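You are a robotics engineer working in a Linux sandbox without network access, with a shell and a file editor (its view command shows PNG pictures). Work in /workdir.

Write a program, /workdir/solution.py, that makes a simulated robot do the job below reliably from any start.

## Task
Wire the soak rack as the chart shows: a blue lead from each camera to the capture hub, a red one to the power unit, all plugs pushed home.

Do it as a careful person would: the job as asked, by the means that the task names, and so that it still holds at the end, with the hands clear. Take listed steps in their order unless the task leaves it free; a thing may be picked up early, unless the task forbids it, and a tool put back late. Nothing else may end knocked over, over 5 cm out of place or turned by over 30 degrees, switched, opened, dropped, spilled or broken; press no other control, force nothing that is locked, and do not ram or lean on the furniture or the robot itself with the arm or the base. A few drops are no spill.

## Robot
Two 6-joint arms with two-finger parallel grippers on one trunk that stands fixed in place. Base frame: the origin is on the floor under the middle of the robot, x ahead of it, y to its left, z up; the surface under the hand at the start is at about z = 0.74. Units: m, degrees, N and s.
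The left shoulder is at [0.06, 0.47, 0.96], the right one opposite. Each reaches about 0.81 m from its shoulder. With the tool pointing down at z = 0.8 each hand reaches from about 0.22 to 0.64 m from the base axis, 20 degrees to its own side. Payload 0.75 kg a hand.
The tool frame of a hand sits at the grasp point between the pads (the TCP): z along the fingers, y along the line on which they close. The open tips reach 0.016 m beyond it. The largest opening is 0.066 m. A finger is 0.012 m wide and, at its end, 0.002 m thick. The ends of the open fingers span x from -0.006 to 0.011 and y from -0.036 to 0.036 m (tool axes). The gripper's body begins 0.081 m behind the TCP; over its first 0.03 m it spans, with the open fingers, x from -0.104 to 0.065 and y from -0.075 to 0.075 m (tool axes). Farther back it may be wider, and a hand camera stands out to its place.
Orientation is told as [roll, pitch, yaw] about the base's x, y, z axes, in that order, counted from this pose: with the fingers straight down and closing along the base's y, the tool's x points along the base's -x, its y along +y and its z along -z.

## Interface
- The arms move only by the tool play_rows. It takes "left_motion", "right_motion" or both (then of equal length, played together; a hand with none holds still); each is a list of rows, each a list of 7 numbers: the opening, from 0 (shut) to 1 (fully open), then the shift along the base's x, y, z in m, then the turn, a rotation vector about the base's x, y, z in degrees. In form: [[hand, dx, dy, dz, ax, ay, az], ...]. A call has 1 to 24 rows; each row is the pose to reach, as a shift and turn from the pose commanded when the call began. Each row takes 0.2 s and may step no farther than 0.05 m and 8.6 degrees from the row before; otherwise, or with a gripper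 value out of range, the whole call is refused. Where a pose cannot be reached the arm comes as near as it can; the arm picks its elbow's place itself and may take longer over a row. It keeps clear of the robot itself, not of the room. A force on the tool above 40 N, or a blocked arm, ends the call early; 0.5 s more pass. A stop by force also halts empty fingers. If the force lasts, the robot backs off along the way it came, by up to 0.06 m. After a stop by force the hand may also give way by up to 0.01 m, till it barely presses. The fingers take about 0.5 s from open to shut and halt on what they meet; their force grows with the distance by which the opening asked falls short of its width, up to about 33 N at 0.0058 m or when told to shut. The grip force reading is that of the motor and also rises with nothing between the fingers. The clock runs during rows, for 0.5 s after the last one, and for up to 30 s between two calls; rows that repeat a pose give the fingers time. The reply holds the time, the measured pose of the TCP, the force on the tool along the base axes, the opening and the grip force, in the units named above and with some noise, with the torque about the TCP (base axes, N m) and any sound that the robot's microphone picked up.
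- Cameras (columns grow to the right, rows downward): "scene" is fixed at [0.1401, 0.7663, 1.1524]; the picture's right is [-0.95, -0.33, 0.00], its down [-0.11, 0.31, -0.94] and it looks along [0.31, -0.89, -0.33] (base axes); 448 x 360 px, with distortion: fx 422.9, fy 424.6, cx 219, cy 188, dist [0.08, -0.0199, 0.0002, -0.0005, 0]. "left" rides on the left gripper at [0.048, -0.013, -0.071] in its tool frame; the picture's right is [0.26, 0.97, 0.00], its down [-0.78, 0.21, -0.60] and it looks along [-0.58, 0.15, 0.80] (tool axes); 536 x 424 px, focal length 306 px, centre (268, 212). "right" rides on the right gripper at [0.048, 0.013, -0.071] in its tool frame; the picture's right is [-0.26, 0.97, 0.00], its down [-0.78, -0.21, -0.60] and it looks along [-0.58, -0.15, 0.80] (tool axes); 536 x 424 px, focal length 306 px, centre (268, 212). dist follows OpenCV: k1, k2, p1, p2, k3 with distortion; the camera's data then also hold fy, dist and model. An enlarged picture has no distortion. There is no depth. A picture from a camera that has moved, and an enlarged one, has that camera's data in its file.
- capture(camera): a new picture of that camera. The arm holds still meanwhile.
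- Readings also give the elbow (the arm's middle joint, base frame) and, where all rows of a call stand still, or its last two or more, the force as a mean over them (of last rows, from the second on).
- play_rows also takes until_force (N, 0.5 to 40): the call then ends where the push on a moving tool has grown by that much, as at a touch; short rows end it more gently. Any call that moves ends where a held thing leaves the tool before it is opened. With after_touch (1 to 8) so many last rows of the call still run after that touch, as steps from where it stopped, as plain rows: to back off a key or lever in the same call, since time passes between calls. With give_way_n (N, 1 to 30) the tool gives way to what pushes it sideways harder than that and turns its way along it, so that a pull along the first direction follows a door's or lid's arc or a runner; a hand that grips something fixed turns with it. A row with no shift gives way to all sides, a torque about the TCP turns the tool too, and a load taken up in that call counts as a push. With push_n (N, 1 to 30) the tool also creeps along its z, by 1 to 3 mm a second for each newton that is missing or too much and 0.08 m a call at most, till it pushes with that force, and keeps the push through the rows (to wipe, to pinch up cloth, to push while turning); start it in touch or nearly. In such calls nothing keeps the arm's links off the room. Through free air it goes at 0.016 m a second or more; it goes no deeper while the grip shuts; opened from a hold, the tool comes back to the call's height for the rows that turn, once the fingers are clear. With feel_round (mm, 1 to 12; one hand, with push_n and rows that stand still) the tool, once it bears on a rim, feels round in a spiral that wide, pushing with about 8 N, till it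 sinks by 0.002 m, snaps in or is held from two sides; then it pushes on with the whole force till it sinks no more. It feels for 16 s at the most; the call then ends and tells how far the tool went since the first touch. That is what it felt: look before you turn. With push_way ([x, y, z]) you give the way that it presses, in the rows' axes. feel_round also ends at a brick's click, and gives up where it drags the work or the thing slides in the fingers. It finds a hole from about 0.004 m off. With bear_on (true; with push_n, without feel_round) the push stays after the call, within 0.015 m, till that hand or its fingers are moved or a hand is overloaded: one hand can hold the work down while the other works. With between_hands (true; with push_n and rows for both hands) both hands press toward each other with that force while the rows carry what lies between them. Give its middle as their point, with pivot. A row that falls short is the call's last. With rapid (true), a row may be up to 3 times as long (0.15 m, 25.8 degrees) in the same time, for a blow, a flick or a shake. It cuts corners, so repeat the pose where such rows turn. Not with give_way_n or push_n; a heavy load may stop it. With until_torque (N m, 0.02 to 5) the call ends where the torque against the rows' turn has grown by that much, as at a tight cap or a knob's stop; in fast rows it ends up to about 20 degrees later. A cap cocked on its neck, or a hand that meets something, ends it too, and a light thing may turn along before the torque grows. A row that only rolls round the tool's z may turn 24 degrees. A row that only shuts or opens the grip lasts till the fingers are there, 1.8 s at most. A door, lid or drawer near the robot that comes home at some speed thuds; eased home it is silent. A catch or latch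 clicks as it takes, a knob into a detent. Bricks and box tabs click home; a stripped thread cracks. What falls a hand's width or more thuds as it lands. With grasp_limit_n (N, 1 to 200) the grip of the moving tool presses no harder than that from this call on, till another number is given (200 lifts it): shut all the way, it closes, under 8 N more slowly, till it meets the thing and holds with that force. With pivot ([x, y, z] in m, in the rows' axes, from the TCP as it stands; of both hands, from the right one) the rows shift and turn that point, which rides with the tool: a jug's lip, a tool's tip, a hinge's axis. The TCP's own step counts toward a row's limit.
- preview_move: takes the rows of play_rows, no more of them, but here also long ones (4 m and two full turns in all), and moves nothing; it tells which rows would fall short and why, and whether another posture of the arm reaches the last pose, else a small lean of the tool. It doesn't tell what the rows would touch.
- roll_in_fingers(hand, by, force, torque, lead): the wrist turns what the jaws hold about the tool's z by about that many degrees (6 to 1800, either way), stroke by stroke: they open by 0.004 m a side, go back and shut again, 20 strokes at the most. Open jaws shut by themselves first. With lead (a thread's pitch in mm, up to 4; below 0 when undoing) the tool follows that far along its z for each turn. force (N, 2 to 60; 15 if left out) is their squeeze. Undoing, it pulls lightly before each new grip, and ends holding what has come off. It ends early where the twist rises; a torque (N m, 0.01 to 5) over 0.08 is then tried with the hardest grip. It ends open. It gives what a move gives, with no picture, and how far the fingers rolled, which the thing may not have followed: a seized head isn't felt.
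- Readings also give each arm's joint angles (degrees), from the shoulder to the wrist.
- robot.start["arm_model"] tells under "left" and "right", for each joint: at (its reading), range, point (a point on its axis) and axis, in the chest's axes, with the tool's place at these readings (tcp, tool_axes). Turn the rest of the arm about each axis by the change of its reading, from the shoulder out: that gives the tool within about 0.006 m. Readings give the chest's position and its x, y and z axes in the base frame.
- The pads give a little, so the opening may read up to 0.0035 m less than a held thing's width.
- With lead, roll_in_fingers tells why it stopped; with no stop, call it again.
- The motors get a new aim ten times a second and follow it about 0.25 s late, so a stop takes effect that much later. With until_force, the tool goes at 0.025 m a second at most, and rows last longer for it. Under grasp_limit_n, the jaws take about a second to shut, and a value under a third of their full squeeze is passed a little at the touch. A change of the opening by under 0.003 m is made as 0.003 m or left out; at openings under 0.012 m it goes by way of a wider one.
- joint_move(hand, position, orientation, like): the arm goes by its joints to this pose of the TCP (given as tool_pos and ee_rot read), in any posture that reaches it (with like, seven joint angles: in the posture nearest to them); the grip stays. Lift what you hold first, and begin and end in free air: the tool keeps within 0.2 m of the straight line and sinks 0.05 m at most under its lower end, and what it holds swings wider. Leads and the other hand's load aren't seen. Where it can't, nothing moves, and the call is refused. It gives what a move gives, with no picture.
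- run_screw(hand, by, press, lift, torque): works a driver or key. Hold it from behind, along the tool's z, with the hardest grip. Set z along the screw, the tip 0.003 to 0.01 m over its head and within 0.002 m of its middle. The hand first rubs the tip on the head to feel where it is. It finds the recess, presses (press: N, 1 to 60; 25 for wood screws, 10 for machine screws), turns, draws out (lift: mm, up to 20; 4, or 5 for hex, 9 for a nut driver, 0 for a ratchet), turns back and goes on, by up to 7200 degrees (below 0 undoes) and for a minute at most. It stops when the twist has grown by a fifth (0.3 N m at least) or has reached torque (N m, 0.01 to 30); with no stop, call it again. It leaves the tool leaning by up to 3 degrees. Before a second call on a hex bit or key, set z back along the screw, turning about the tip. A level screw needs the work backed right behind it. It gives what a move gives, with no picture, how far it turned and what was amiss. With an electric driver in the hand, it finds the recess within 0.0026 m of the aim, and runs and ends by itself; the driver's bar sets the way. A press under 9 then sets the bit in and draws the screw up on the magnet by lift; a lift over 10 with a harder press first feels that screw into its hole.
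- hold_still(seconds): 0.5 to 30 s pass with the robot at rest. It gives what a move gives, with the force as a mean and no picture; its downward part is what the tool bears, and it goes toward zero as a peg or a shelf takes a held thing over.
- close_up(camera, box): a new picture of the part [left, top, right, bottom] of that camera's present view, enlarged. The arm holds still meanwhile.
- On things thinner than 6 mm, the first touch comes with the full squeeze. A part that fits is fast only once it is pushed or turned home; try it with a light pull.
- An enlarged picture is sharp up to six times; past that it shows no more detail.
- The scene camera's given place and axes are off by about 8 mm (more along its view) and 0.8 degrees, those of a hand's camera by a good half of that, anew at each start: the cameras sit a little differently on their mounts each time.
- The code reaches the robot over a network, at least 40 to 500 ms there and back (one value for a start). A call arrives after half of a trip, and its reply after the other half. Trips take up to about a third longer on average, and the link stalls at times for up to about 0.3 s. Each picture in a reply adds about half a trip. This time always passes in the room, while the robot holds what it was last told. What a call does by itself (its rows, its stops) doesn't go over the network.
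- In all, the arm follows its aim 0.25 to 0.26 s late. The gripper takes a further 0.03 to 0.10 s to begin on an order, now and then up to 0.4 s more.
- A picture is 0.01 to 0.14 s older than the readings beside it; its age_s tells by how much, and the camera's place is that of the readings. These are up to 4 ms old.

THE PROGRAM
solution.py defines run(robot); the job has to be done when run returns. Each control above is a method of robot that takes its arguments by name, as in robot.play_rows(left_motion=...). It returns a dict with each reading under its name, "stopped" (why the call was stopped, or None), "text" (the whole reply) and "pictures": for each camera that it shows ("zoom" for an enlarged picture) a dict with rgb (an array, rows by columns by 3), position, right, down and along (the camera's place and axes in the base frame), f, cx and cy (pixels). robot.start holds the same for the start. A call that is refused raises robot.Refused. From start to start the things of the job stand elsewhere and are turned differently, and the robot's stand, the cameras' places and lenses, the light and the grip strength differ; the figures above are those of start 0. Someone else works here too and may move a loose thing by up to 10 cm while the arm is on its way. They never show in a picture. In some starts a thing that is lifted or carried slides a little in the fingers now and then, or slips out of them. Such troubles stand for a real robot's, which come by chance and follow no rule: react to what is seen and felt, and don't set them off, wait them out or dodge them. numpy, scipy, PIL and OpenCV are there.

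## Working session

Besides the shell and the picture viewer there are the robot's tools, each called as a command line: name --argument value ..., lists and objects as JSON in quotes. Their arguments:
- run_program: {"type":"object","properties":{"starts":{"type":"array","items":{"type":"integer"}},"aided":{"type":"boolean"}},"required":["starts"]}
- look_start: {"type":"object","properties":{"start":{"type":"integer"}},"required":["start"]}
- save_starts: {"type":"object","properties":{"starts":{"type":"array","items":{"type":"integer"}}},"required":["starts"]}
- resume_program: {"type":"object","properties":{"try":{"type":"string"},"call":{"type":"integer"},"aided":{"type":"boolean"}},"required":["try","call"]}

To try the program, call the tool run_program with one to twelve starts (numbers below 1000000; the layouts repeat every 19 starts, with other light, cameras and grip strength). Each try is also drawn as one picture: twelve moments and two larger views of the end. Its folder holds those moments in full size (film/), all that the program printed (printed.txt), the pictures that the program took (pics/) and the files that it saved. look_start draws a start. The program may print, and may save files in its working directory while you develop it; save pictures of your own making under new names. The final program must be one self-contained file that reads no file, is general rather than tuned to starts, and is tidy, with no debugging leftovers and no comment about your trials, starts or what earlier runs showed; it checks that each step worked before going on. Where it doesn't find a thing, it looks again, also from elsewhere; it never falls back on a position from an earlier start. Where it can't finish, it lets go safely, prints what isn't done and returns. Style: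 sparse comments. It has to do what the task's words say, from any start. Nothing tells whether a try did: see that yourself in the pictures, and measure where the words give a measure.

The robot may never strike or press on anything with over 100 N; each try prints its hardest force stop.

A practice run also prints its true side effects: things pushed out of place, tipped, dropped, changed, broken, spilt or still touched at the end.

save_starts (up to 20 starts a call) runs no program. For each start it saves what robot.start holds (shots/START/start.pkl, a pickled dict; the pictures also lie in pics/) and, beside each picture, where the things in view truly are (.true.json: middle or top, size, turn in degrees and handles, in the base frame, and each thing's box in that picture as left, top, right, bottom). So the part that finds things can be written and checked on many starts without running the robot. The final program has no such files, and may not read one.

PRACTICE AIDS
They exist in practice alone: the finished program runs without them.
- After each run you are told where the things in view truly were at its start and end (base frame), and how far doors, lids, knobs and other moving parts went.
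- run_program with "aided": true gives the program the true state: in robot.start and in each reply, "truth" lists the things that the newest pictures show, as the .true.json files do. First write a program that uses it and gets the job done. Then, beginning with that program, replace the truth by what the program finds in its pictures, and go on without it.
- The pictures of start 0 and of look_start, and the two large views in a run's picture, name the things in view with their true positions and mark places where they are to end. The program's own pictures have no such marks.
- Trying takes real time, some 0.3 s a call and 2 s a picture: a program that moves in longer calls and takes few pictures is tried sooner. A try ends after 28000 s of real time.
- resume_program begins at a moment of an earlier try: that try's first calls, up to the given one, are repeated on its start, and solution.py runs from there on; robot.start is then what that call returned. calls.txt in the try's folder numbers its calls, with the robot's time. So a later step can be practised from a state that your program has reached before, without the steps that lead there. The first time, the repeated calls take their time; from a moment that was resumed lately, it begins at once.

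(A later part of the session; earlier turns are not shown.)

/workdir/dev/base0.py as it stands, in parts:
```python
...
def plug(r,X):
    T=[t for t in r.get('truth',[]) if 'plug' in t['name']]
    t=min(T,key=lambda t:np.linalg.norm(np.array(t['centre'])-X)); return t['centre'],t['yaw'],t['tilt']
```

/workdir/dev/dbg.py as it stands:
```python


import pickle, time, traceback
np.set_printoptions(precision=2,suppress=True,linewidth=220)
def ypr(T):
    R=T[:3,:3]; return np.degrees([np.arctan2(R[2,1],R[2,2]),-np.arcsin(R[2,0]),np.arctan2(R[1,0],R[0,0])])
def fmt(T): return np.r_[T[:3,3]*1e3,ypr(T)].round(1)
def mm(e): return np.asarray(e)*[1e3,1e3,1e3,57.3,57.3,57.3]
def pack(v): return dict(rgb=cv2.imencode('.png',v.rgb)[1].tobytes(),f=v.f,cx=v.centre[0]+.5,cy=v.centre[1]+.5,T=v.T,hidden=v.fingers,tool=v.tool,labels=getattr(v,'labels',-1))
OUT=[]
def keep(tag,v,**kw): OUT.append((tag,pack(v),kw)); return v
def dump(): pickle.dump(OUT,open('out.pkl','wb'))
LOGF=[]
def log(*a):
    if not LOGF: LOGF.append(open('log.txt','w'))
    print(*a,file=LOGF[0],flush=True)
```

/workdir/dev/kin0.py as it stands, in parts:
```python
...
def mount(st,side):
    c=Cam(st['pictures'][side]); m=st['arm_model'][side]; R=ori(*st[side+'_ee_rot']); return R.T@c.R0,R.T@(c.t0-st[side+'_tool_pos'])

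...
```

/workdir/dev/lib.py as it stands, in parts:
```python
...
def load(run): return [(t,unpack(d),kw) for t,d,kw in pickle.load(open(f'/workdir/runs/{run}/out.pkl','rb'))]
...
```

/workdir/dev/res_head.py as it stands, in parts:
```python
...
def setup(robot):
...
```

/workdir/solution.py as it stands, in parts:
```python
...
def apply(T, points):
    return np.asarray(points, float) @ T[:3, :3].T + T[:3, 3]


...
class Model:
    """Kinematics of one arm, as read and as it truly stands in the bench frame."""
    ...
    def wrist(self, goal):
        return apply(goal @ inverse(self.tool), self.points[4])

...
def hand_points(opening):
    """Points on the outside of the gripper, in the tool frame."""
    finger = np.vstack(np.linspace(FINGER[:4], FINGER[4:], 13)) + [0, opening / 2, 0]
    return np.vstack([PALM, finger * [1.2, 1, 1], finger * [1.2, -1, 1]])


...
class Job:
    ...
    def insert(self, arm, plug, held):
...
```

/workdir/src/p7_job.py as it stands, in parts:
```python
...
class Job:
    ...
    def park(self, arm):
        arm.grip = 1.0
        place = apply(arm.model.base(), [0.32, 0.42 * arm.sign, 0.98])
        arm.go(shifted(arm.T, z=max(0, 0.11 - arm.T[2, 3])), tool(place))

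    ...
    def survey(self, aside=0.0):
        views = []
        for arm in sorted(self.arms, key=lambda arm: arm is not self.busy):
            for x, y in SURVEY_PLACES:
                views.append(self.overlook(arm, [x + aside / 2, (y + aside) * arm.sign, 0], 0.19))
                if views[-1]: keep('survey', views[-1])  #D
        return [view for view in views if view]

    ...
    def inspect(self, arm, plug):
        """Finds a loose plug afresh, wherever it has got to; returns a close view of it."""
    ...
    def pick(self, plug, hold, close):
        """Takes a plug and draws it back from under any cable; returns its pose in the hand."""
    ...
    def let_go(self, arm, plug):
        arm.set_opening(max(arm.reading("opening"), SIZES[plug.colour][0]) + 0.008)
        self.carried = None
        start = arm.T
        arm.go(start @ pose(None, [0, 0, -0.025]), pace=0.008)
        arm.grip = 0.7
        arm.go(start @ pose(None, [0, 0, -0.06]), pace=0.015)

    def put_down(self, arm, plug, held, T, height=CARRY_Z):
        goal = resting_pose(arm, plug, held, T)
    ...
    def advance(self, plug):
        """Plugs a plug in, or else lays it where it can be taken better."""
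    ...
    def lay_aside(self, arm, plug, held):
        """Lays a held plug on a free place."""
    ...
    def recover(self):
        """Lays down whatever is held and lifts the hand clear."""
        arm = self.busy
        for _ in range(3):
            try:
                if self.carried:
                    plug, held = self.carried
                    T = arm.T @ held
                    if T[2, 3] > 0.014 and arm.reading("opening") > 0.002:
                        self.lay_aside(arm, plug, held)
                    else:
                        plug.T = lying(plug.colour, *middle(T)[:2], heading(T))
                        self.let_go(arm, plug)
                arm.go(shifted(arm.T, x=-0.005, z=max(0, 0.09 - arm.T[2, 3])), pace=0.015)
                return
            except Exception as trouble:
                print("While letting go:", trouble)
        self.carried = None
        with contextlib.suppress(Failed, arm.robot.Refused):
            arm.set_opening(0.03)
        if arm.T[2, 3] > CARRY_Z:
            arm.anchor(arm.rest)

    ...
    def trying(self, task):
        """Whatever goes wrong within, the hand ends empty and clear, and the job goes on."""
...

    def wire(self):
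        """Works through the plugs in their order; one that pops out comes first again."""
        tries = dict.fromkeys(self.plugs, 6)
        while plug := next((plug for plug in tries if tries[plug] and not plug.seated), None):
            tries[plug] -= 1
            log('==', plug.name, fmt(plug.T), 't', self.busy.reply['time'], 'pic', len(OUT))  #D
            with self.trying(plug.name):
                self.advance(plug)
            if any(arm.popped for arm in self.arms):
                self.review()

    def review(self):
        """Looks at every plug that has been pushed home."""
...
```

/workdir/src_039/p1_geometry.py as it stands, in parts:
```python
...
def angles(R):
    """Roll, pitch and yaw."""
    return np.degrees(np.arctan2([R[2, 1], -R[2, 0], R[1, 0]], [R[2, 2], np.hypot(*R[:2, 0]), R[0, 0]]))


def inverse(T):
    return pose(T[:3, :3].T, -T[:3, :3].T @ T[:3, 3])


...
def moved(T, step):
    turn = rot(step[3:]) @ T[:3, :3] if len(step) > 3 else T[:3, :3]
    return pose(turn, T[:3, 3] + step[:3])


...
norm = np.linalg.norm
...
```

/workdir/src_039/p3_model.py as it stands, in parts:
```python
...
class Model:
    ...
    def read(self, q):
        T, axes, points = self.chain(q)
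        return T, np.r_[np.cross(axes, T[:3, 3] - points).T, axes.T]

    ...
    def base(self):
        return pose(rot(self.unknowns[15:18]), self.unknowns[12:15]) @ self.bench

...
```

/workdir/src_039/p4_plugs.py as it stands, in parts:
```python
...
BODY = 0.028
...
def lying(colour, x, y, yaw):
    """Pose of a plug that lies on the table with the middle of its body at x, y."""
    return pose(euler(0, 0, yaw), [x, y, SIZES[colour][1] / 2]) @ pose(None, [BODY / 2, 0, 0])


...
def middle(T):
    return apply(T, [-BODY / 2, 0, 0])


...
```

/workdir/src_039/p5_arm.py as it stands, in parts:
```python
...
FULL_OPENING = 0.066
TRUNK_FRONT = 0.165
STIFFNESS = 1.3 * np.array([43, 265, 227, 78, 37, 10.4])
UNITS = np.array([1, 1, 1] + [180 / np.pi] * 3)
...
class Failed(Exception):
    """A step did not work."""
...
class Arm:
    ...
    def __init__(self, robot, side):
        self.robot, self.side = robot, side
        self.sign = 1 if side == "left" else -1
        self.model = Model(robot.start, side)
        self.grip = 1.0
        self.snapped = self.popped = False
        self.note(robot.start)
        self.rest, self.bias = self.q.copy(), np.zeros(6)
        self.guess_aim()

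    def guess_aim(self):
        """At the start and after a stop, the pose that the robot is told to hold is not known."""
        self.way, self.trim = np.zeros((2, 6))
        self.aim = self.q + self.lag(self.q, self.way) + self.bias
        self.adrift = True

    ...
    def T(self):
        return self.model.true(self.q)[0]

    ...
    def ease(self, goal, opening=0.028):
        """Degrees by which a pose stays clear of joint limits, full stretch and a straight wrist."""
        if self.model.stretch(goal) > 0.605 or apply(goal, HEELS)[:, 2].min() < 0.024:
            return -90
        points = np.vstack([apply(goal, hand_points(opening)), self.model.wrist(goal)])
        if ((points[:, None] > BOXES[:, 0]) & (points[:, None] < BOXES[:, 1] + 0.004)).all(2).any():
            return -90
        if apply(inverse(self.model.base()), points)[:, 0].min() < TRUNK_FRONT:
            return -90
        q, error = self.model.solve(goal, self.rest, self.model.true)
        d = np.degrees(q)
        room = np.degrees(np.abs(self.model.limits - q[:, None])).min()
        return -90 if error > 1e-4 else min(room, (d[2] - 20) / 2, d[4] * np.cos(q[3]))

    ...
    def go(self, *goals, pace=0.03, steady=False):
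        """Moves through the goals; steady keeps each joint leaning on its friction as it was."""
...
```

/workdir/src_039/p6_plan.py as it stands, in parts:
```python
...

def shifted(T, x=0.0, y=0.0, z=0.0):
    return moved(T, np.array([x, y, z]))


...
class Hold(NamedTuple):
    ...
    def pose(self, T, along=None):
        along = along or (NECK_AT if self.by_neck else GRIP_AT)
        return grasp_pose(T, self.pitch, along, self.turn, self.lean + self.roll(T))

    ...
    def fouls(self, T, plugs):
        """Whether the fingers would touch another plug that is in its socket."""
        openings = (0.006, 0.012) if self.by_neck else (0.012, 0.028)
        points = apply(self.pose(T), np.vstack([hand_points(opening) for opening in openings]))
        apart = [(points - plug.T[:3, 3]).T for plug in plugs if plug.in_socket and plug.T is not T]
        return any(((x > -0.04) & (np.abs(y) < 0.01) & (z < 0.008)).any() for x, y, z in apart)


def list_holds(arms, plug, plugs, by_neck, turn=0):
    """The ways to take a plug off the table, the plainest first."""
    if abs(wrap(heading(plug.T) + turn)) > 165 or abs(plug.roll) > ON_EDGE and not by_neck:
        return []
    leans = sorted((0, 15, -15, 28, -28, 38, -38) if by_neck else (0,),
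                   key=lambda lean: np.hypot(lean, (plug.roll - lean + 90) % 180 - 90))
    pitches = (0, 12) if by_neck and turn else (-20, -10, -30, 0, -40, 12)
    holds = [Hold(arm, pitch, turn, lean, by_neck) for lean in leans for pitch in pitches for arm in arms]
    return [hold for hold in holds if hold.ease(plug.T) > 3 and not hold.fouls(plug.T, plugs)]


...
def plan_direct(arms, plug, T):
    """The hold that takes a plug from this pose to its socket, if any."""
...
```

```bash
cd /workdir; cat src/p1_geometry.py src/p3_model.py src/p4_plugs.py
```

```text
"""Wires the soak rack as its chart shows.

All planning is done in the bench frame: origin on the table under the middle of the rack's
face, x into the rack, y to the left, z up. Each arm calibrates itself to that frame on the
labels printed on the boxes, and keeps doing so with every picture that it takes.
"""
import base64
import contextlib
import functools
import itertools
import zlib
from typing import NamedTuple

import cv2
import numpy as np
from scipy.optimize import linear_sum_assignment


# Geometry

def rot(vector):
    return cv2.Rodrigues(np.asarray(vector, float))[0]


def rotvec(matrix):
    return cv2.Rodrigues(np.ascontiguousarray(matrix[:3, :3]))[0].ravel()


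def pose(turn=None, place=(0, 0, 0)):
    out = np.eye(4)
    if turn is not None:
        out[:3, :3] = turn
    out[:3, 3] = place
    return out


def euler(roll, pitch, yaw):
    r, p, y = np.radians([roll, pitch, yaw])
    return rot([0, 0, y]) @ rot([0, p, 0]) @ rot([r, 0, 0])


def angles(R):
    """Roll, pitch and yaw."""
    return np.degrees(np.arctan2([R[2, 1], -R[2, 0], R[1, 0]], [R[2, 2], np.hypot(*R[:2, 0]), R[0, 0]]))


def inverse(T):
    return pose(T[:3, :3].T, -T[:3, :3].T @ T[:3, 3])


def apply(T, points):
    return np.asarray(points, float) @ T[:3, :3].T + T[:3, 3]


def twist(goal, now):
    """Shift and turn that take one pose to another."""
    return np.r_[goal[:3, 3] - now[:3, 3], rotvec(goal[:3, :3] @ now[:3, :3].T)]


def moved(T, step):
    turn = rot(step[3:]) @ T[:3, :3] if len(step) > 3 else T[:3, :3]
    return pose(turn, T[:3, 3] + step[:3])


def heading(T):
    return angles(T)[2]


def wrap(degrees):
    return (degrees + 180) % 360 - 180


norm = np.linalg.norm
DOWN = np.diag([-1.0, 1, -1])


def tint(rgb, colour):
    """Positive on things of that colour, near zero on grey ones, negative on the mat."""
    own, green = rgb[..., 2 if colour == "blue" else 0], rgb[..., 1]
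    return (own - green) / (own + green + 6)


class View:
    """A picture with the pose of its camera."""

    def __init__(self, picture, T):
        self.rgb = picture["rgb"]
        self.f = picture["f"]
        self.centre = np.array([picture["cx"], picture["cy"]]) - 0.5
        self.size = np.array(self.rgb.shape[1::-1])
        self.smooth = cv2.GaussianBlur(self.rgb.astype(np.float32), (0, 0), 0.7)
        self.T = T

    def local(self, points):
        return (np.asarray(points, float) - self.T[:3, 3]) @ self.T[:3, :3]

    def project(self, points):
        c = self.local(points)
        return c[..., :2] / np.maximum(c[..., 2:], 1e-3) * self.f + self.centre

    def slopes(self, points):
        """Change of the points' pixels as the points move."""
        c = self.local(points)
        d = np.zeros((len(c), 2, 3))
        d[:, 0, 0] = d[:, 1, 1] = 1
        d[:, :, 2] = -c[:, :2] / c[:, 2:]
        return (self.f / c[:, 2])[:, None, None] * d @ self.T[:3, :3].T

    def flatten(self, image, origin, across, down, size):
        """The image as it lies on a plane, whose pixel steps are across and down."""
        K = np.array([[self.f, 0, self.centre[0]], [0, self.f, self.centre[1]], [0, 0, 1]])
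        H = K @ self.T[:3, :3].T @ np.c_[across, down, np.asarray(origin) - self.T[:3, 3]]
        return cv2.warpPerspective(image, H, size, flags=cv2.INTER_LINEAR | cv2.WARP_INVERSE_MAP)


def camera_pose(picture):
    axes = np.c_[picture["right"], picture["down"], picture["along"]]
    return pose(rot(rotvec(axes)), picture["position"])


def sample(image, pixels):
    pixels = np.asarray(pixels, np.float32)
    return cv2.remap(image, pixels[..., 0], pixels[..., 1], cv2.INTER_LINEAR,
                     borderMode=cv2.BORDER_REPLICATE)


# Arm model

JOINTS = [0, 1, 3, 4, 5, 6]
# Unknowns: joint offsets, camera mount, the bench's pose, sag of the joints, link lengths.
PRIOR = np.r_[0.025, 0.012, 0.012, 0.06, 0.03, 0.06, [0.005] * 3, [0.008] * 3,
              0.04, 0.04, 0.01, 0.004, 0.004, 0.03, 0.002, 0.002, 0.01, 0.002, 0.002]
PLAY = np.radians([0.05, 0.05, 0.07, 0.12, 0.12, 0.12])


def read_pose(reply, side):
    return pose(euler(*reply[f"{side}_ee_rot"]) @ DOWN, reply[f"{side}_tool_pos"])


class Model:
    """Kinematics of one arm, as read and as it truly stands in the bench frame."""

    def __init__(self, start, side):
        data = start["arm_model"][side]
        self.at = np.radians(data["at"])[JOINTS]
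        self.limits = np.radians(data["range"])[JOINTS]
        self.axes = np.array(data["axis"])[JOINTS]
        self.axes /= norm(self.axes, axis=1, keepdims=True)
        self.points = np.array(data["point"])[JOINTS] + start["chest position"]
        self.tool = pose(rot(rotvec(np.array(data["tool_axes"]).T)),
                         np.add(data["tcp"], start["chest position"]))
        self.mount = inverse(read_pose(start, side)) @ camera_pose(start["pictures"][side])
        self.bench = np.eye(4)
        self.unknowns = np.zeros(len(PRIOR))
        self.spread = np.diag(PRIOR ** 2)
        self.play = np.zeros(6)
        self.sightings = []

    def chain(self, q):
        """The tool's pose in the base frame, with the joints' axes and places."""
        R, t = np.eye(3), np.zeros(3)
        axes, points = np.empty((2, 6, 3))
        for k, (axis, point) in enumerate(zip(self.axes, self.points)):
            axes[k], points[k] = R @ axis, R @ point + t
            R = R @ rot(axis * (q[k] - self.at[k]))
            t = points[k] - R @ point
        return pose(R, t) @ self.tool, axes, points

    def read(self, q):
        T, axes, points = self.chain(q)
        return T, np.r_[np.cross(axes, T[:3, 3] - points).T, axes.T]

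    def true(self, q):
        """The tool's pose in the bench frame and its Jacobian."""
        T, axes, points, _, _ = self.corrected(q, self.play)
        return T, np.r_[np.cross(axes, T[:3, 3] - points).T, axes.T]

    @staticmethod
    def loads(T, axes, points):
        """Gravity's torque on the shoulder, the elbow and the wrist."""
        masses = np.array([points[2], points[4], T[:3, 3]]) * [[7], [7], [4]]
        arms = np.cumsum(masses[::-1], 0)[::-1] - points[[1, 2, 4]] * [[18], [11], [4]]
        return arms[:, 0] * axes[[1, 2, 4], 1] - arms[:, 1] * axes[[1, 2, 4], 0]

    def corrected(self, q, play):
        u = self.unknowns
        loads = self.loads(*self.chain(q))
        q = q + u[:6] + play
        q[[1, 2, 4]] += u[18:21] * loads
        T, axes, points = self.chain(q)
        B = self.base()
        points = apply(B, points)
        links = np.array([points[2] - points[1], points[4] - points[2]])
        links /= norm(links, axis=1, keepdims=True)
        return moved(B @ T, u[21:23] @ links), axes @ B[:3, :3].T, points, loads, links

    def base(self):
        return pose(rot(self.unknowns[15:18]), self.unknowns[12:15]) @ self.bench

    def wrist(self, goal):
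        return apply(goal @ inverse(self.tool), self.points[4])

    def stretch(self, goal):
        """Distance from the shoulder to the wrist at a pose of the tool."""
        return norm(self.wrist(goal) - apply(self.base(), self.points[1]))

    def lens(self):
        """The camera's pose in the tool frame."""
        return moved(self.mount, self.unknowns[6:12])

    def camera(self, q, play):
        """The camera's pose, and how it moves with the unknowns and with the joints."""
        T, axes, points, loads, links = self.corrected(q, play)
        C = T @ self.lens()
        J = np.r_[np.cross(axes, C[:3, 3] - points).T, axes.T]
        H = np.zeros((6, len(PRIOR)))
        H[:, :6] = J
        H[:3, 6:9] = H[3:, 9:12] = T[:3, :3]
        H[:, 12:18] = np.eye(6)
        H[:3, 15:18] = np.cross(np.eye(3), C[:3, 3] - self.unknowns[12:15]).T
        H[:, 18:21] = J[:, [1, 2, 4]] * loads
        H[:3, 21:23] = links.T
        return C, H, J

    def solve(self, goal, q, forward):
        """Joint angles near q for a pose, and the distance and angle left over."""
        for _ in range(25):
            T, J = forward(q)
            error = twist(goal, T) * [1, 1, 1, 0.2, 0.2, 0.2]
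            J = J * np.array([1, 1, 1, 0.2, 0.2, 0.2])[:, None]
            step = np.linalg.solve(J.T @ J + 1e-5 * np.eye(6), J.T @ error)
            if norm(error) < 2e-5 or np.abs(step).max() < 1e-5:
                break
            q = q + step * min(1, 0.25 / np.abs(step).max())
            q = np.clip(q, *self.limits.T)
        return q, norm(error)

    def view(self, picture, q, learn=True):
        """The picture with its camera placed in the bench frame, and the count of labels seen."""
        q, _ = self.solve(camera_pose(picture) @ inverse(self.mount), q, self.read)
        C, H, J = self.camera(q, np.zeros(6))
        noise = (J * PLAY ** 2) @ J.T + np.diag([2e-4] * 3 + [5e-4] * 3) ** 2
        view = View(picture, C)
        view.labels, info, pull = find_labels(view, H @ self.spread @ H.T + noise)
        if learn and view.labels >= (1 if len(self.sightings) > 3 else 6):
            soften = np.linalg.inv(np.eye(6) + info @ noise)
            self.sightings.append((q, view.T, soften @ info, soften @ pull))
            self.calibrate()
            C, _, J = self.camera(q, np.zeros(6))
            self.play = PLAY ** 2 * (J.T @ soften @ (info @ twist(view.T, C) + pull))
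        elif learn:
            view.T, self.play = C, np.zeros(6)
        return view

    def calibrate(self):
        for _ in range(4 if len(self.sightings) < 8 else 1):
            normal, right = np.diag(PRIOR ** -2), -self.unknowns / PRIOR ** 2
            for q, seen, info, pull in self.sightings:
                C, H, _ = self.camera(q, np.zeros(6))
                error = twist(seen, C)
                weight = 1 / (1 + error @ info @ error / 60) if len(self.sightings) >= 8 else 1
                normal = normal + weight * H.T @ info @ H
                right = right + weight * H.T @ (info @ error + pull)
            self.spread = np.linalg.inv(normal)
            self.unknowns = self.unknowns + self.spread @ right

    def find_bench(self, picture, q):
        """Searches a picture for the boxes, wherever they stand ahead."""
        best, found = 0, None
        for x, y in itertools.product((0.54, 0.48, 0.60), sorted(np.arange(-4, 5) * 0.05, key=abs)):
            self.bench = pose(None, [-x, -y, -0.74])
            count = self.view(picture, q, learn=False).labels
            if count > best:
                best, found = count, self.bench
            if best >= 16:
                break
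        self.bench = found if best >= 8 else np.eye(4)
        return best >= 8


# Plugs. A plug's frame sits where the metal leaves the body, with x along the metal.

SIZES = {"blue": (0.016, 0.010, 0.0018), "red": (0.012, 0.012, 0.001)}  # width, height, edge
BODY = 0.028
NECK = 0.010
METAL = 0.010


def plug_parts(colour, width, height, edge):
    """Points on the convex parts of a plug: body, strain relief, start of the cable, metal."""
    a = np.radians(np.arange(0, 360, 10))
    quarter = np.radians(np.arange(0, 91, 15))

    def ring(x, radius):
        return np.c_[np.full(len(a), x), radius * np.cos(a), radius * np.sin(a)]

    rims = [(x, edge * np.cos(b)) for b in quarter
            for x in (edge * (np.sin(b) - 1), edge * (1 - np.sin(b)) - BODY)]
    if colour == "red":
        body = np.vstack([ring(x, width / 2 - edge + r) for x, r in rims])
        metal = np.vstack([ring(0, 0.0028), ring(METAL, 0.0028)])
    else:
        out = np.sign(ring(0, 1) + 1e-9) * [0, width / 2 - edge, height / 2 - edge]
        body = np.vstack([ring(x, r) + out for x, r in rims])
        metal = np.array(list(itertools.product((0, METAL), (-0.006, 0.006), (-0.0023, 0.0023))))
    end = -BODY - NECK
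    return (body, np.vstack([ring(-BODY, 0.0039), ring(end, 0.0025)]),
            np.vstack([ring(end, 0.0026), ring(end - 0.02, 0.004)]), metal)


PARTS = {colour: plug_parts(colour, *size) for colour, size in SIZES.items()}


def outline(view, colour, T, against_metal=True):
    """Points along a plug's outline in a view, with their outward directions in the picture."""
    hulls = []
    from_behind = apply(inverse(T), view.T[:3, 3])[0] < 0
    for part in PARTS[colour][:3 if against_metal and from_behind else 4]:
        points = apply(T, part)
        px = view.project(points).astype(np.float32)
        order = cv2.convexHull(px, returnPoints=False).ravel()
        hulls.append((points[order], px[order]))
    spacing = view.f * 0.0008 / max(0.03, view.local(T[:3, 3])[2])
    found = []
    for k, (points, px) in enumerate(hulls[:2]):
        sides = np.roll(px, -1, 0) - px
        ends = np.r_[0, np.cumsum(norm(sides, axis=1))]
        at = np.arange(0, ends[-1], max(spacing, 1.5))
        i = np.searchsorted(ends, at, "right") - 1
        share = ((at - ends[i]) / np.diff(ends)[i])[:, None]
        keep = np.ones(len(at), bool)
        for _, other in hulls[:k] + hulls[k + 1:]:
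            keep &= [cv2.pointPolygonTest(other, p.tolist(), True) < -spacing * 0.7
                     for p in px[i] + share * sides[i]]
        normals = sides[i] @ [[0, -1], [1, 0]] / np.diff(ends)[i, None]
        found.append(np.c_[points[i] + share * (np.roll(points, -1, 0) - points)[i], normals][keep])
    found = np.vstack(found)
    return found[:, :3], found[:, 3:]


def find_edges(view, colour, px, normals, reach, any_ground):
    """Distance from each point to the nearest edge of something of the plug's colour."""
    steps = np.arange(-reach - 3, reach + 3.1, 0.5)
    rgb = sample(view.smooth, px[:, None] + steps[:, None] * normals[:, None])
    tints, steps = tint(rgb, colour), steps[6:-6]
    inside, outside = tints[:, :-12], tints[:, 12:]
    strength = tints[:, 4:-8] - tints[:, 8:-4]
    if any_ground:
        light = np.log(rgb.sum(2) + 20)
        strength = np.maximum(strength, 0) + 0.25 * np.abs(light[:, 4:-8] - light[:, 8:-4])
        usable = (inside > 0.07) & (outside < inside) & (strength > 0.035)
    else:
        usable = (inside > 0.12) & (outside < 0.08) & (strength > 0.08)
    rows = np.arange(len(px))
    best = np.argmax(usable * strength / (1 + (steps / reach) ** 2), axis=1)
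    change = rgb[:, 4:-8] - rgb[:, 8:-4]
    slope = np.einsum("nsc,nc->ns", change, change[rows, best])
    slope *= np.abs(steps - steps[best, None]) <= 2.5
    slope = np.clip(slope - 0.5 * slope.max(1, keepdims=True), 0, None)
    return slope @ steps / (slope.sum(1) + 1e-9), usable[rows, best]


def fit_plug(view, colour, T, doubt, search, free, any_ground=False):
    """Fits a plug's pose to its outline. Doubt is the expected error along and about its axes.

    Returns the pose and the share of the outline in plain view that was found.
    """
    centre = pose(None, [-BODY / 2, 0, 0])
    T = expected = T @ centre
    axes = np.kron(np.eye(2), T[:3, :3])
    prior = axes @ np.diag(np.asarray(doubt, float) ** -2) @ axes.T
    for reach in np.geomspace(search, 0.0007, 9):
        scale = view.f / max(0.03, view.local(T[:3, 3])[2])
        points, normals = outline(view, colour, T @ inverse(centre), any_ground)
        px = view.project(points)
        seen = ((px > 3) & (px < view.size - 4)).all(1)
        seen &= sample(free, (px + 2 * normals)[None])[0] > 0.5
        if seen.sum() < 0.25 * len(seen):
            return expected @ inverse(centre), 0.0
        points, normals, px = points[seen], normals[seen], px[seen]
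        error, usable = find_edges(view, colour, px, normals, max(2, round(reach * scale)), any_ground)
        soft = max(0.7, reach * scale / 6)
        weight = usable / (1 + (error / soft) ** 2) / (4 * soft ** 2)
        slope = np.einsum("ni,nia->na", normals, view.slopes(points))
        J = np.c_[slope, np.cross(points - T[:3, 3], slope)]
        T = moved(T, np.linalg.solve((J.T * weight) @ J + prior,
                                     (J.T * weight) @ error + prior @ twist(expected, T)))
    hits = usable & (np.abs(error) < max(1.0, 0.0002 * scale))
    return T @ inverse(centre), hits.sum() / max(len(hits), 0.6 * len(seen))


def best_fit(view, colour, guesses, doubt, fingers, oddness=lambda T: 0):
    """The best fit in a close view from these first guesses; an odd pose has to fit better."""
    free, fits = unhidden(view, fingers), []
    for T in guesses:
        fits.append(fit_plug(view, colour, T, doubt, 0.003, free, True))
        if fits[-1][1] - oddness(fits[-1][0]) > 0.9:
            break
    return max(fits, key=lambda fit: fit[1] - oddness(fit[0]))


def refit(view, colour, T):
    """The fit of a loose plug near this pose; it may lean on a cable or be rolled by its own."""
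    def oddness(fit):
        return (colour == "blue") * abs(roll_of(fit)) / 500 + 8 * max(0, middle(fit)[2] - middle(T)[2] - 0.003)

    guesses = [varied(T, x=x) for x in (0, -0.004, 0.004)] + [varied(T, z=0.004)]
    if colour == "blue":
        guesses += [varied(T, z=0.002, roll=roll) for roll in (20, -20, 45, -45, 90)]
    return best_fit(view, colour, guesses, [0.004, 0.003, 0.002, 0.2, 0.1, 0.1], view.fingers, oddness)


def seek_leaning(view, colour, others):
    """The fit of a plug in any attitude, as when a cable holds it up, on a view's thickest spot."""
    rack = np.array(list(itertools.product(*BOXES[0].T)))
    free = unhidden(view, [*view.fingers, rack, *(plug.hull() for plug in others)])
    mask = (tint(view.smooth, colour) > 0.09) * free
    thick = cv2.distanceTransform(np.pad(mask, 1).astype(np.uint8), cv2.DIST_L2, 5)[1:-1, 1:-1]
    _, parts = cv2.connectedComponents((thick > 0.8 * thick.max()).astype(np.uint8))
    spot = np.argwhere(parts == parts.flat[np.argmax(thick)]).mean(0)[::-1]
    eye, ray = view.T[:3, 3], view.T[:3, :3] @ [*(spot - view.centre) / view.f, 1]
    rolls, guesses = (0, 45, -45, 90) if colour == "blue" else (0,), []
    for pitch, roll, yaw in itertools.product((0, 25, -25, 45, 65), rolls, range(0, 360, 20)):
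        centre = eye + ray * (0.008 + 0.0003 * abs(pitch) - eye[2]) / ray[2]
        guesses.append(pose(euler(roll, pitch, yaw), centre) @ pose(None, [BODY / 2, 0, 0]))
    if thick.max() < 0.0038 * view.f / view.local(centre)[2]:
        return guesses[0], 0.0
    return best_fit(view, colour, guesses, [0.005] * 3 + [0.2] * 3, view.fingers,
                    lambda T: 20 * max(0, abs(lowest(colour, T) - 0.003) - 0.005))


def lowest(colour, T):
    return apply(T, np.vstack([*PARTS[colour][:2], PARTS[colour][3]]))[:, 2].min()


def turned_round(T):
    return T @ pose(euler(0, 0, 180), [-BODY, 0, 0])


def varied(T, x=0, z=0, roll=0, pitch=0):
    """A plug's pose shifted and turned about its middle."""
    centre = pose(None, [-BODY / 2, 0, 0])
    return T @ centre @ pose(euler(roll, pitch, 0), [x, 0, z]) @ inverse(centre)


def lying(colour, x, y, yaw):
    """Pose of a plug that lies on the table with the middle of its body at x, y."""
    return pose(euler(0, 0, yaw), [x, y, SIZES[colour][1] / 2]) @ pose(None, [BODY / 2, 0, 0])


def roll_of(T, near=0):
    """A plug is the same either way up; of its two rolls, the one nearest to this."""
    return near + (angles(T)[0] - near + 90) % 180 - 90


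def middle(T):
    return apply(T, [-BODY / 2, 0, 0])


def plug_stencils(colour):
    x, y = np.mgrid[32:-33:-1, 32:-33:-1] * 0.001
    half = SIZES[colour][0] / 2
    stencils = []
    for a in np.radians(np.arange(0, 360, 10)):
        along, aside = x * np.cos(a) + y * np.sin(a), np.abs(y * np.cos(a) - x * np.sin(a))
        body = (np.abs(along) < BODY / 2) & (aside < half)
        neck = (along < -BODY / 2) & (along > -0.028) & (aside < 0.0025)
        nose = (along > 0.018) & (along < 0.026) & (aside < 0.004)
        flanks = (np.abs(along) < 0.021) & (np.abs(aside - half - 0.005) < 0.002)
        stencils.append(sum(weight * part / part.sum() for weight, part in
                            ((0.7, body), (0.3, neck), (-0.2, nose), (-0.6, flanks))))
    return np.array(stencils, np.float32)


PLUG_STENCILS = {colour: plug_stencils(colour) for colour in SIZES}
PLAN_CORNER, PLAN_SIZE = np.array([0.15, 0.58]), (1160, 550)


def plan_view(view, image, height=0.005):
    """The image as a plan of the table, at a millimetre a pixel with the rack at the top."""
    return view.flatten(image, [*PLAN_CORNER, height], [0, -0.001, 0], [-0.001, 0, 0], PLAN_SIZE)


def unhidden(view, hulls):
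    """Mask of the pixels that these convex things leave free."""
    free = np.ones(view.size[::-1], np.float32)
    for hull in hulls:
        if view.local(hull)[:, 2].max() > 0.02:
            cv2.fillConvexPoly(free, cv2.convexHull(view.project(hull).astype(np.int32)), 0)
    return free


def behind_boxes(view):
    """Outline in the plan of the part of the table that the boxes cover or hide."""
    eye = view.T[:3, 3]
    corners = np.array(list(itertools.product((-0.003, 0.15), (-0.323, 0.323), (0.005, BOX_TOP + 0.002))))
    cast = eye + (corners - eye) * (eye[2] - 0.005) / np.maximum(eye[2] - corners[:, 2:], 0.02)
    return cv2.convexHull(((PLAN_CORNER - cast[:, :2]) * 1000)[:, ::-1].astype(np.int32))


def find_plugs(view, colour, hulls=()):
    """Loose plugs in a view, each with the share of its outline that was found."""
    free = unhidden(view, [*view.fingers, *hulls])
    plan = plan_view(view, np.clip(tint(view.smooth, colour) / 0.16, 0, 1) * free)
    cv2.fillConvexPoly(plan, behind_boxes(view), 0)
    plan[:33] = plan[-33:] = plan[:, :33] = plan[:, -33:] = 0
    depth = cv2.distanceTransform((plan > 0.5).astype(np.uint8), cv2.DIST_L2, 5)
    rows, columns = np.nonzero((depth[::2, ::2] > 4.4) & (depth[::2, ::2] < 16))
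    if not len(rows):
        return []
    windows = np.lib.stride_tricks.sliding_window_view(plan, (65, 65))
    stencils = PLUG_STENCILS[colour].reshape(36, -1)
    scores = windows[2 * rows - 32, 2 * columns - 32].reshape(len(rows), -1) @ stencils.T
    places = PLAN_CORNER - 0.002 * np.c_[rows, columns]
    found = []
    for _ in range(14):
        k, turn = np.unravel_index(np.argmax(scores), scores.shape)
        if scores[k, turn] < 0.5:
            break
        guesses = [lying(colour, *places[k], 10 * turn + flip) for flip in (0, 180)
                   if scores[k, (turn + flip // 10) % 36] > scores[k, turn] - 0.2]
        fits = [fit_plug(view, colour, T, [0.006, 0.004, 0.001, 0.05, 0.05, 0.2], 0.005, free) for T in guesses]
        if colour == "blue" and max(share for _, share in fits) < 0.8:  # it may stand on its edge
            for guess, roll in itertools.product(guesses, (90, 45, -45)):
                T, share = fit_plug(view, colour, varied(guess, z=0.003, roll=roll),
                                    [0.006, 0.004, 0.001, 0.2, 0.05, 0.2], 0.005, free)
                if share > 0.85 and middle(T)[0] < -BODY / 2:
                    fits.append((lying(colour, *middle(T)[:2], heading(T)), share - 0.2))
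        found.append(max(fits, key=lambda fit: fit[1]))
        scores[norm(places - places[k], axis=1) < 0.011] = 0
    return distinct(found)


def distinct(found):
    """The best of the finds at each place."""
    kept = []
    for T, share in sorted(found, key=lambda find: -find[1]):
        apart = [np.abs(apply(inverse(other), middle(T)) + [BODY / 2, 0, 0]) for other, _ in kept]
        if share > 0.5 and not any(x < 0.024 and y < 0.008 for x, y, _ in apart):
            kept.append((T, share))
    return kept


# The chart

def read_chart(view):
    """The columns of the chart that a view shows whole, each as a score and its entries."""
    down = -0.001 * euler(0, 30, 0)[:, 2]
    flat = view.flatten(view.rgb, [0.19, 0.35, 0.15] - 170 * down, [0, -0.001, 0], down, (700, 280))
    ink = 255 - flat.min(2).astype(np.float32)
    paper = cv2.dilate(cv2.blur(flat, (3, 3)), np.ones((25, 25))).astype(np.float32)
    balanced = 200 * (flat + np.float32(20)) / (paper + 20)
    columns = {}
    for column, names in (("camera", CAMERAS), ("blue", "1234"), ("red", "1234")):
        best = 0.8
        for scale in (0.92, 0.98, 1.04, 1.1):
            scores = {}
            for name in names:
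                stencil = cv2.resize(STENCILS[name][3:-3], None, fx=scale, fy=scale)
                h, w = stencil.shape
                padded = np.pad(ink, ((h // 2, h), (w // 2, w)), "edge")
                score = cv2.matchTemplate(padded, cv2.GaussianBlur(stencil, (0, 0), 1),
                                          cv2.TM_CCOEFF_NORMED)[:280, :700]
                if column != "camera":
                    score *= cv2.blur(tint(balanced, column), (21, 29)) > 0.02
                scores[name] = cv2.dilate(score, np.ones((9, 11)))
            pitch = round(44 * scale)
            for order in itertools.permutations(names):
                score = np.min([scores[name][k * pitch:280 - (3 - k) * pitch]
                                for k, name in enumerate(order)], 0).max()
                if score > best:
                    best, columns[column] = score, (score, order)
    return columns
```

```bash
cd /workdir; cat runs/041_start222/printed.txt; echo; cat runs/041_start232/printed.txt; sed -n 1,60p src/p2_bench.py
```

```text
Trouble with the blue plug for camera C: the fingers closed to 0 mm
Trouble with the blue plug for camera C: the left arm fell short
Trouble with the blue plug for camera C: the left arm fell short
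Trouble with the blue plug for camera C: the fingers closed to 0 mm
While letting go: the left arm fell short
While letting go: the left arm fell short
While letting go: the left arm fell short
Trouble with the blue plug for camera C: it was not found
Trouble with the blue plug for camera C: the left arm fell short
While letting go: the left arm fell short
Trouble with the blue plug for camera C: the left arm fell short
While letting go: the left arm fell short
While letting go: the left arm fell short
While letting go: the left arm fell short
All the plugs are home.

Trouble with the blue plug for camera C: the fingers closed to 0 mm
Trouble with the blue plug for camera C: the fingers closed to 0 mm
Trouble with the blue plug for camera C: it lies out of reach
Trouble with the blue plug for camera C: it lies out of reach
Trouble with the blue plug for camera C: it lies out of reach
Trouble with the blue plug for camera C: it lies out of reach
Trouble with the blue plug for camera C: it lies out of reach
Trouble with the blue plug for camera C: it lies out of reach
Trouble with the blue plug for camera C: it lies out of reach
Trouble with the blue plug for camera C: it lies out of reach
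Trouble with the blue plug for camera C: it lies out of reach
Trouble with the blue plug for camera C: it lies out of reach
Trouble with the blue plug for camera C: it lies out of reach
Trouble with the blue plug for camera C: it lies out of reach
Trouble with the blue plug for camera C: it lies out of reach
Trouble with the blue plug for camera C: it lies out of reach
Trouble with the blue plug for camera C: it lies out of reach
Trouble with the blue plug for camera C: it lies out of reach
Not done: blue plug for camera C
# The bench and its labels

SOCKET_Z = 0.0323
BOX_TOP = SOCKET_Z + 0.0344
BOX_Y = {"blue": 0.240, "red": -0.240}
PORT_PITCH = 0.034
BAY_PITCH = 0.070
CAMERAS = "ABCD"
BOXES = np.array([[[0, -0.32, 0], [0.09, 0.32, BOX_TOP]], [[0.015, -0.135, 0], [0.09, 0.135, 0.112]]])

GLYPH_HEIGHT = 32
GLYPH_WIDTHS = {"1": 22, "2": 22, "3": 22, "4": 25, "A": 31, "B": 29, "C": 30, "D": 29,
                "DATA": 114, "POWER": 163, "CAPTURE": 210, "HUB": 94, "UNIT": 92}
GLYPH_BITS = (
    "eNqNlj3O3DYQhkegEbkwzAsESx/hA9JsESyv5HRbCCKDFClzBPsmUZ3mu0CAsEsZIhUNMJy8Q1Jeaf/gBR7sH8n5"
    "e2dEtZAZgfZkjEBkTmAGE+AHLwcI/z9j9OS0H9h4xdaP7LwGhgtZzuQ+JXImUTFpyDapZPKYTDHRMgfjeAHeWIZP"
    "Bf4lMkMgSzQsox8izk3GY6NX2XlVnB9KJnJ5XGxqmDSGStbByrmOvxRXuGKzyya5NEYbifQCPJEFztPAnhTQwPyD"
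    "KF498Qgrox+T9iaO3sILhz1M+o9HOSJCBiq6v5PquZH/WNKLj4yPiBIpQeDyEQnAx0/E2RAHi8WGMkA6iCMohhz/"
    "LsWBm/UIVJDT+qWdq7jZqfYUP3ld8vWcrCvIZUAuw+w4FugAuawgnzgquIQ8tpyaWN2BcVSfg2Z4D3OIL9ugs9TM"
    "ERVobUbtrJAa5pr+/0nWyh7Zixpks0A0i4IeVFReLYMfPHzKj2ItYrzbqnq5ZS4N+Ab/RF+wY5PN2Jrgf9StTovE"
    "hWKQxPkjkiy5uIf4vTI9QOISIPBioWsTRrGV9MbeIPZcaRnZv74DB4AjlCwAWDgiVOhC9umuK8cnBHkgtwDqyOcE"
    "yqmu0U1G0D7HekYN0oIRDOUIf89E7wHdY+pIHTo3OZme7FsRG/uYWGIqtVdc1dQmJksuoC8g9xlgziAmgF7ZxeR6"
    "TEONqfchlZ6/95hM6Z6/85jnPERKD5g6swJjJPdbxOmhI+0p4wSR3JSOmuJbnyx62ydRJ5lv0EQWbUwN0Ys93/bH"
    "Tkuu68hG9MhGt6rpqMqD1PLVhapfYZG6CQFkyV0grjpqmqp1MJd6oBY4V2wEW/dgFRxysVPPSrUGw3qO4q4l1d+t"
    "nFPkf6xbWk1Da8jY/Dpepexl02+847+Sx3CaVDidN0zy27hsOWxov6nGmfzpY9PD4aZUzH9udH1Bc5LaT3fIlURJ"
    "ZXxnYZkVBzdyrLOQf8VY+qUYHgo0MiMjJ0jpHelYp1Sfn1UbZjtDF3U9Q+uMSRvyRRNXs1NhdiqZnUljfo6LCjI/"
    "N6G+odZ/h1Yn3eqkeg+iqGo3V9Brufed9F/Y959pjzlfxSD9q7Z6Gkrr832+P8CHdX7wbU/maUiYE53hlrnjkHv3"
    "Kv3YetIAjZ4c4U7t/v6avoH5wTyrM0J8erL33HV87Pr90PQkz6sAIkjbmbnJy6lzfcey/XdZI4+2lfqsArHjLfPN"
    "2Hlp9utd7oYfvpRZ5lmnzredrkXL5aJltWr5tQiGfwa+6hnLDkOuWtr3kv1L/Cz37M+4s6Fnd8x7ao/vufTwNPiq"
    "+7fQ8JHefe8e2Km8/l3aFfDb+KjDm23deaNPW+t2d1ZJnZd7dW61rnc112v6DCe6+MlrsZk7qSM6Ci/Ht3RnbhX3"
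    "BJl/Z9zxVqYHSF0wm0HE/S83vcndD+h6n17vf6Nvc4EXvhNzy5Paxu2u4l+/8/r83+xPndhzWvv6Qbxfr36d7Prk"
    "sfWZvGAURTybcrvimDoYQvuhrdxqdHtWi+PGbu73z3szq9h/P9/cdeZ+AbmGh1rTa52t9sWGh5OU+zn/AwV3U0Q=")


def load_stencils():
    bits = np.unpackbits(np.frombuffer(zlib.decompress(base64.b64decode(GLYPH_BITS)), np.uint8))
    sheet = bits.reshape(-1, GLYPH_HEIGHT).T
    cuts = np.cumsum(list(GLYPH_WIDTHS.values()))[:-1]
    shapes = dict(zip(GLYPH_WIDTHS, np.split(sheet, cuts, axis=1)))
    shapes["slot"] = np.pad(np.zeros((26, 61)), 3, constant_values=1)
    shapes["jack"] = np.abs(np.hypot(*(np.mgrid[:32, :32] - 15.5)) - 14.4) < 1.6
    return {name: np.pad(shape.astype(np.float32), 7) for name, shape in shapes.items()}


def port_y(colour, number):
    return BOX_Y[colour] + (2.5 - number) * PORT_PITCH


def bay_y(camera, colour=None):
    side = {"blue": 0.5, "red": -0.5, None: 0}[colour]
    return (1.5 - CAMERAS.index(camera)) * BAY_PITCH + side * PORT_PITCH


def list_labels():
    """Each label's stencil name, its centre, and its steps for one stencil pixel."""
    labels = []

    def front(name, y, above, height):
        e = height / GLYPH_HEIGHT
        labels.append((name, *np.array([[0, y, SOCKET_Z + above], [0, -e, 0], [0, 0, -e]])))
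```

```bash
cd /workdir; ls runs/041_start222 runs/042_start222; head -c 1500 runs/041_start222/calls.txt; echo; grep -c . runs/041_start222/calls.txt; cat dev/scan.py | head -60; head -c 3000 runs/042_start222/printed.txt
```

```text
runs/041_start222:
calls.txt
film
film.png
pics
printed.txt
solution.py

runs/042_start222:
calls.txt
film
film.png
log.txt
pics
printed.txt
scan.pkl
solution.py
1 3.4 s play_rows
2 4.3 s joint_move
3 7.7 s play_rows
4 8.5 s joint_move
5 12.0 s play_rows
6 12.1 s capture
7 15.6 s capture
8 19.0 s play_rows
9 19.1 s capture
10 22.7 s play_rows
11 22.8 s capture
12 27.2 s play_rows
13 27.4 s capture
14 32.1 s play_rows
15 32.2 s capture
16 36.2 s play_rows
17 39.7 s play_rows
18 39.9 s capture
19 43.2 s capture
20 46.7 s play_rows
21 46.8 s capture
22 50.4 s play_rows
23 50.5 s capture
24 54.9 s play_rows
25 55.0 s capture
26 59.6 s play_rows
27 59.7 s capture
28 64.1 s play_rows
29 64.2 s capture
30 66.8 s play_rows
31 66.8 s capture
32 70.1 s play_rows
33 70.2 s capture
34 74.3 s play_rows
35 78.2 s play_rows
36 78.3 s capture
37 80.8 s play_rows
38 80.9 s capture
39 84.8 s play_rows
40 84.8 s capture
41 87.4 s play_rows
42 87.6 s capture
43 90.1 s play_rows
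44 90.2 s capture
45 92.8 s play_rows
46 93.0 s capture
47 95.8 s play_rows
48 95.9 s capture
49 98.7 s play_rows
50 98.8 s capture
51 103.2 s play_rows
52 106.0 s play_rows
53 106.1 s capture
54 108.7 s play_rows
55 108.8 s capture
56 111.3 s play_rows
57 111.5 s capture
58 114.0 s play_rows
59 114.1 s capture
60 116.9 s play_rows
61 117.0 s capture
62 119.9 s play_rows
63 120.0 s capture
64 127.9 s play_rows
65 131.3 s play_rows
66 131.5 s capture
67 132.0 s close_up
68 135.5 s play_rows
69 135.7 s capture
70 135.9 s close_up
71 137.4 s play_rows
72 138.7 s play_rows
73 140.8 s play_rows
74 142.0 s play_rows
75 143.4 s play_rows
76 144.6 s play_rows
77 146.7 s play_rows
78 150.9
1496

def run(robot):
    job=Job(robot); rng=np.random.default_rng(1); R=[]
    for arm in job.arms:
        arm.go(tool([0.32,0.42*arm.sign,0.98]))
    for arm in job.arms:
        arm.go(tool([0.36,0.15*arm.sign,0.92]))
        first=arm.model.read(arm.aim)[0]; n=0; seen=set()
        while n<450:
            G=tool([rng.uniform(.26,.42),arm.sign*rng.uniform(-.12,.35),rng.uniform(.755,.88)],rng.uniform(-45,25),rng.uniform(-170,170),rng.uniform(-40,40))
            q,e=arm.model.solve(G,arm.rest,arm.model.read); d=np.degrees(q)
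            room=np.degrees(np.abs(arm.model.limits-q[:,None])).min()
            pts=np.vstack([apply(G,hand_points(.028)),arm.model.wrist(G)])
            if e>1e-4 or min(room,(d[2]-20)/2,d[4]*np.cos(q[3]))<3 or not 0.11<pts[:,0].min()<0.24: continue
            rows=[[0.4,*(twist(arm.model.read(arm.aim+(q-arm.aim)*s)[0],first)*UNITS).tolist()] for s in np.linspace(0,1,9)[1:]]
            try: t=robot.preview_move(**{f'{arm.side}_motion':rows})['text']
            except robot.Refused as x: t='refused '+str(x)
            n+=1; R.append((arm.side,G,q,t))
        arm.go(tool([0.32,0.42*arm.sign,0.98]))
    pickle.dump((R,{k:v for k,v in robot.start.items()}),open('scan.pkl','wb'))
```

```bash
cd /workdir/dev; cat > /tmp/sc.py <<'EOF'
import pickle,re,collections,sys
sys.path.insert(0,'/workdir')
import numpy as np
import solution as S
R,start=pickle.load(open('/workdir/runs/042_start222/scan.pkl','rb'))
c=collections.Counter(re.sub(r'[-\d.]+','#',t)[:260] for _,_,_,t in R)
for k,v in c.most_common(8): print(v,k)
rows=[]
for side,G,q,t in R:
    m=S.Model(start,side)
    pts=np.vstack([S.apply(G,S.hand_points(.028)),m.wrist(G)])
    lens=S.apply(G,m.mount[:3,3])
    bad='8' in re.findall(r'row[s]? ([\d, to\-and]+)',t)[0] if re.findall(r'row[s]? ([\d, to\-and]+)',t) else False
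    rows.append((pts[:,0].min(),lens[0],m.wrist(G)[0],'robot' in t and 'itself' in t or 'trunk' in t or 'clear' in t))
rows=np.array(rows,float)
k=np.minimum(rows[:,0],rows[:,1]-0.03)
for lo in np.arange(0.10,0.24,0.01):
    s=(k>=lo)&(k<lo+0.01); print(round(lo,2),s.sum(),rows[s,3].sum())
EOF
python3 /tmp/sc.py
```

```text
881 every row is in reach
9 left hand would fall short: row # (row #: the arm would meet the robot's body; short by # m and # degrees; no clear posture reaches the last pose from here; it does with the tool turned by [#, #, #] degrees about the base axes)
9 right hand would fall short: row # (row #: the arm would meet the robot's body; short by # m and # degrees; no clear posture reaches the last pose from here; it does with the tool turned by [#, #, #] degrees about the base axes)
1 left hand would fall short: row # (row #: the arm would meet the robot's body; short by # m and # degrees; another posture of the arm reaches the last pose)
0.1 0 0.0
0.11 1 0.0
0.12 6 1.0
0.13 18 6.0
0.14 37 5.0
0.15 44 2.0
0.16 62 4.0
0.17 89 0.0
0.18 85 0.0
0.19 106 0.0
0.2 114 0.0
0.21 107 0.0
0.22 123 0.0
0.23 108 0.0
```

```bash
cd /workdir; python3 - <<'EOF'
import re
def sub(f,a,b):
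    s=open(f).read(); assert s.count(a)==1,(f,a,s.count(a)); open(f,'w').write(s.replace(a,b))
f='src/p5_arm.py'
sub(f,"TRUNK_FRONT = 0.165\n","TRUNK_FRONT = 0.18\n")
sub(f,"""        self.grip = 1.0
        self.snapped""","""        self.grip = 1.0
        self.keep_out = TRUNK_FRONT
        self.snapped""")
sub(f,"""        if apply(inverse(self.model.base()), points)[:, 0].min() < TRUNK_FRONT:
""","""        camera_back = apply(goal, self.model.lens()[:3, 3]) - [0.03, 0, 0]
        if apply(inverse(self.model.base()), [*points, camera_back])[:, 0].min() < self.keep_out:
""")
sub(f,"""                self.guess_aim()
                raise Failed(f"the""","""                self.guess_aim()
                if "robot's body" in self.reply["text"]:
                    self.keep_out = min(self.keep_out + 0.01, TRUNK_FRONT + 0.04)
                raise Failed(f"the""")
f='src/p6_plan.py'
sub(f,"""    pitches = (0, 12) if by_neck and turn else (-20, -10, -30, 0, -40, 12)
""","""    pitches = (0, 12) if by_neck and turn else sorted(
        (-20, -10, -30, 0, -40, 12, 24), key=lambda pitch: abs(pitch + 19 - angles(plug.T)[1] * (not turn)))
""")
f='src/p7_job.py'
sub(f,"""        start = arm.T
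        arm.go(start @ pose(None, [0, 0, -0.025]), pace=0.008)
        arm.grip = 0.7
        arm.go(start @ pose(None, [0, 0, -0.06]), pace=0.015)
""","""        start = arm.T
        way = max(-start[:3, 2], np.array([0, 0, 1]), key=lambda way: arm.ease(moved(start, 0.06 * way)) > 0)
        arm.go(moved(start, 0.025 * way), pace=0.008)
        arm.grip = 0.7
        arm.go(moved(start, 0.06 * way), pace=0.015)
""")
sub(f,"""                arm.go(shifted(arm.T, x=-0.005, z=max(0, 0.09 - arm.T[2, 3])), pace=0.015)
""","""                x, _, z = arm.T[:3, 3]
                arm.go(shifted(arm.T, x=np.clip(-0.1 - x, -0.005, 0.02), z=max(0, 0.09 - z)), pace=0.015)
""")
sub(f,"""    def wire(self):
        \"\"\"Works through the plugs in their order; one that pops out comes first again.\"\"\"
        tries = dict.fromkeys(self.plugs, 6)
        while plug := next((plug for plug in tries if tries[plug] and not plug.seated), None):
            tries[plug] -= 1
            log('==', plug.name, fmt(plug.T), 't', self.busy.reply['time'], 'pic', len(OUT))  #D
            with self.trying(plug.name):
                self.advance(plug)
""","""    def make_room(self, plug):
        \"\"\"Unplugs the nearest neighbour of a plug that is hemmed in, to have its turn after that one.\"\"\"
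        near = [other for other in self.plugs if other.seated and apart(other, plug) < 0.05]
        if near:
            other = min(near, key=lambda other: apart(other, plug))
            log('  make room', other.name)  #D
            hold = plan_direct(self.arms, other, other.T)
            close = self.inspect(hold.arm, other)
            self.plugs.remove(other)
            self.plugs.insert(self.plugs.index(plug) + 1, other)
            other.seated = False
            self.lay_aside(hold.arm, other, self.pick(other, hold, close))

    def wire(self):
        \"\"\"Works through the plugs in their order; one that pops out comes first again.\"\"\"
        tries = dict.fromkeys(self.plugs, 7)
        while plug := next((plug for plug in self.plugs if tries[plug] and not plug.seated), None):
            tries[plug] -= 1
            log('==', plug.name, fmt(plug.T), 't', self.busy.reply['time'], 'pic', len(OUT))  #D
            with self.trying(plug.name):
                if tries[plug] in (3, 1) and not plug.in_socket:
                    self.make_room(plug)
                self.advance(plug)
""")
f='src/p6_plan.py'
sub(f,"""def shifted(T,""","""def apart(a, b):
    return norm((middle(a.T) - middle(b.T))[:2])


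def shifted(T,""")
sub(f,"""        apart = [(points - plug.T[:3, 3]).T for plug in plugs if plug.in_socket and plug.T is not T]
        return any(((x > -0.04) & (np.abs(y) < 0.01) & (z < 0.008)).any() for x, y, z in apart)""","""        gaps = [(points - plug.T[:3, 3]).T for plug in plugs if plug.in_socket and plug.T is not T]
        return any(((x > -0.04) & (np.abs(y) < 0.01) & (z < 0.008)).any() for x, y, z in gaps)""")
f='src/p4_plugs.py'
sub(f,"""        apart = [np.abs(apply(inverse(other), middle(T)) + [BODY / 2, 0, 0]) for other, _ in kept]
        if share > 0.5 and not any(x < 0.024 and y < 0.008 for x, y, _ in apart):""","""        gaps = [np.abs(apply(inverse(other), middle(T)) + [BODY / 2, 0, 0]) for other, _ in kept]
        if share > 0.5 and not any(x < 0.024 and y < 0.008 for x, y, _ in gaps):""")
EOF
cd dev; python3 mkres.py 232
cat > x232.py <<'EOF'

def run(robot):
    job=setup(robot)
    p=next(p for p in job.plugs if p.name=='blue camera C')
    p.seated=False; p.T=lying('blue',-0.036,0.214,0)
    job.plugs.remove(p); job.plugs.insert(0,p)
    try:
        job.wire(); job.review()
        job.survey()
    finally: dump()
    print([p.name for p in job.plugs if not p.seated])
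    for arm in job.arms: job.park(arm)
EOF
cd ..; ./mk.sh dev/dbg.py dev/res_head.py dev/x232.py; tail -3 runs/041_start232/calls.txt
```

```text
1514 2391.4 s close_up
1515 2392.7 s play_rows
1516 2396.9 s play_rows
```

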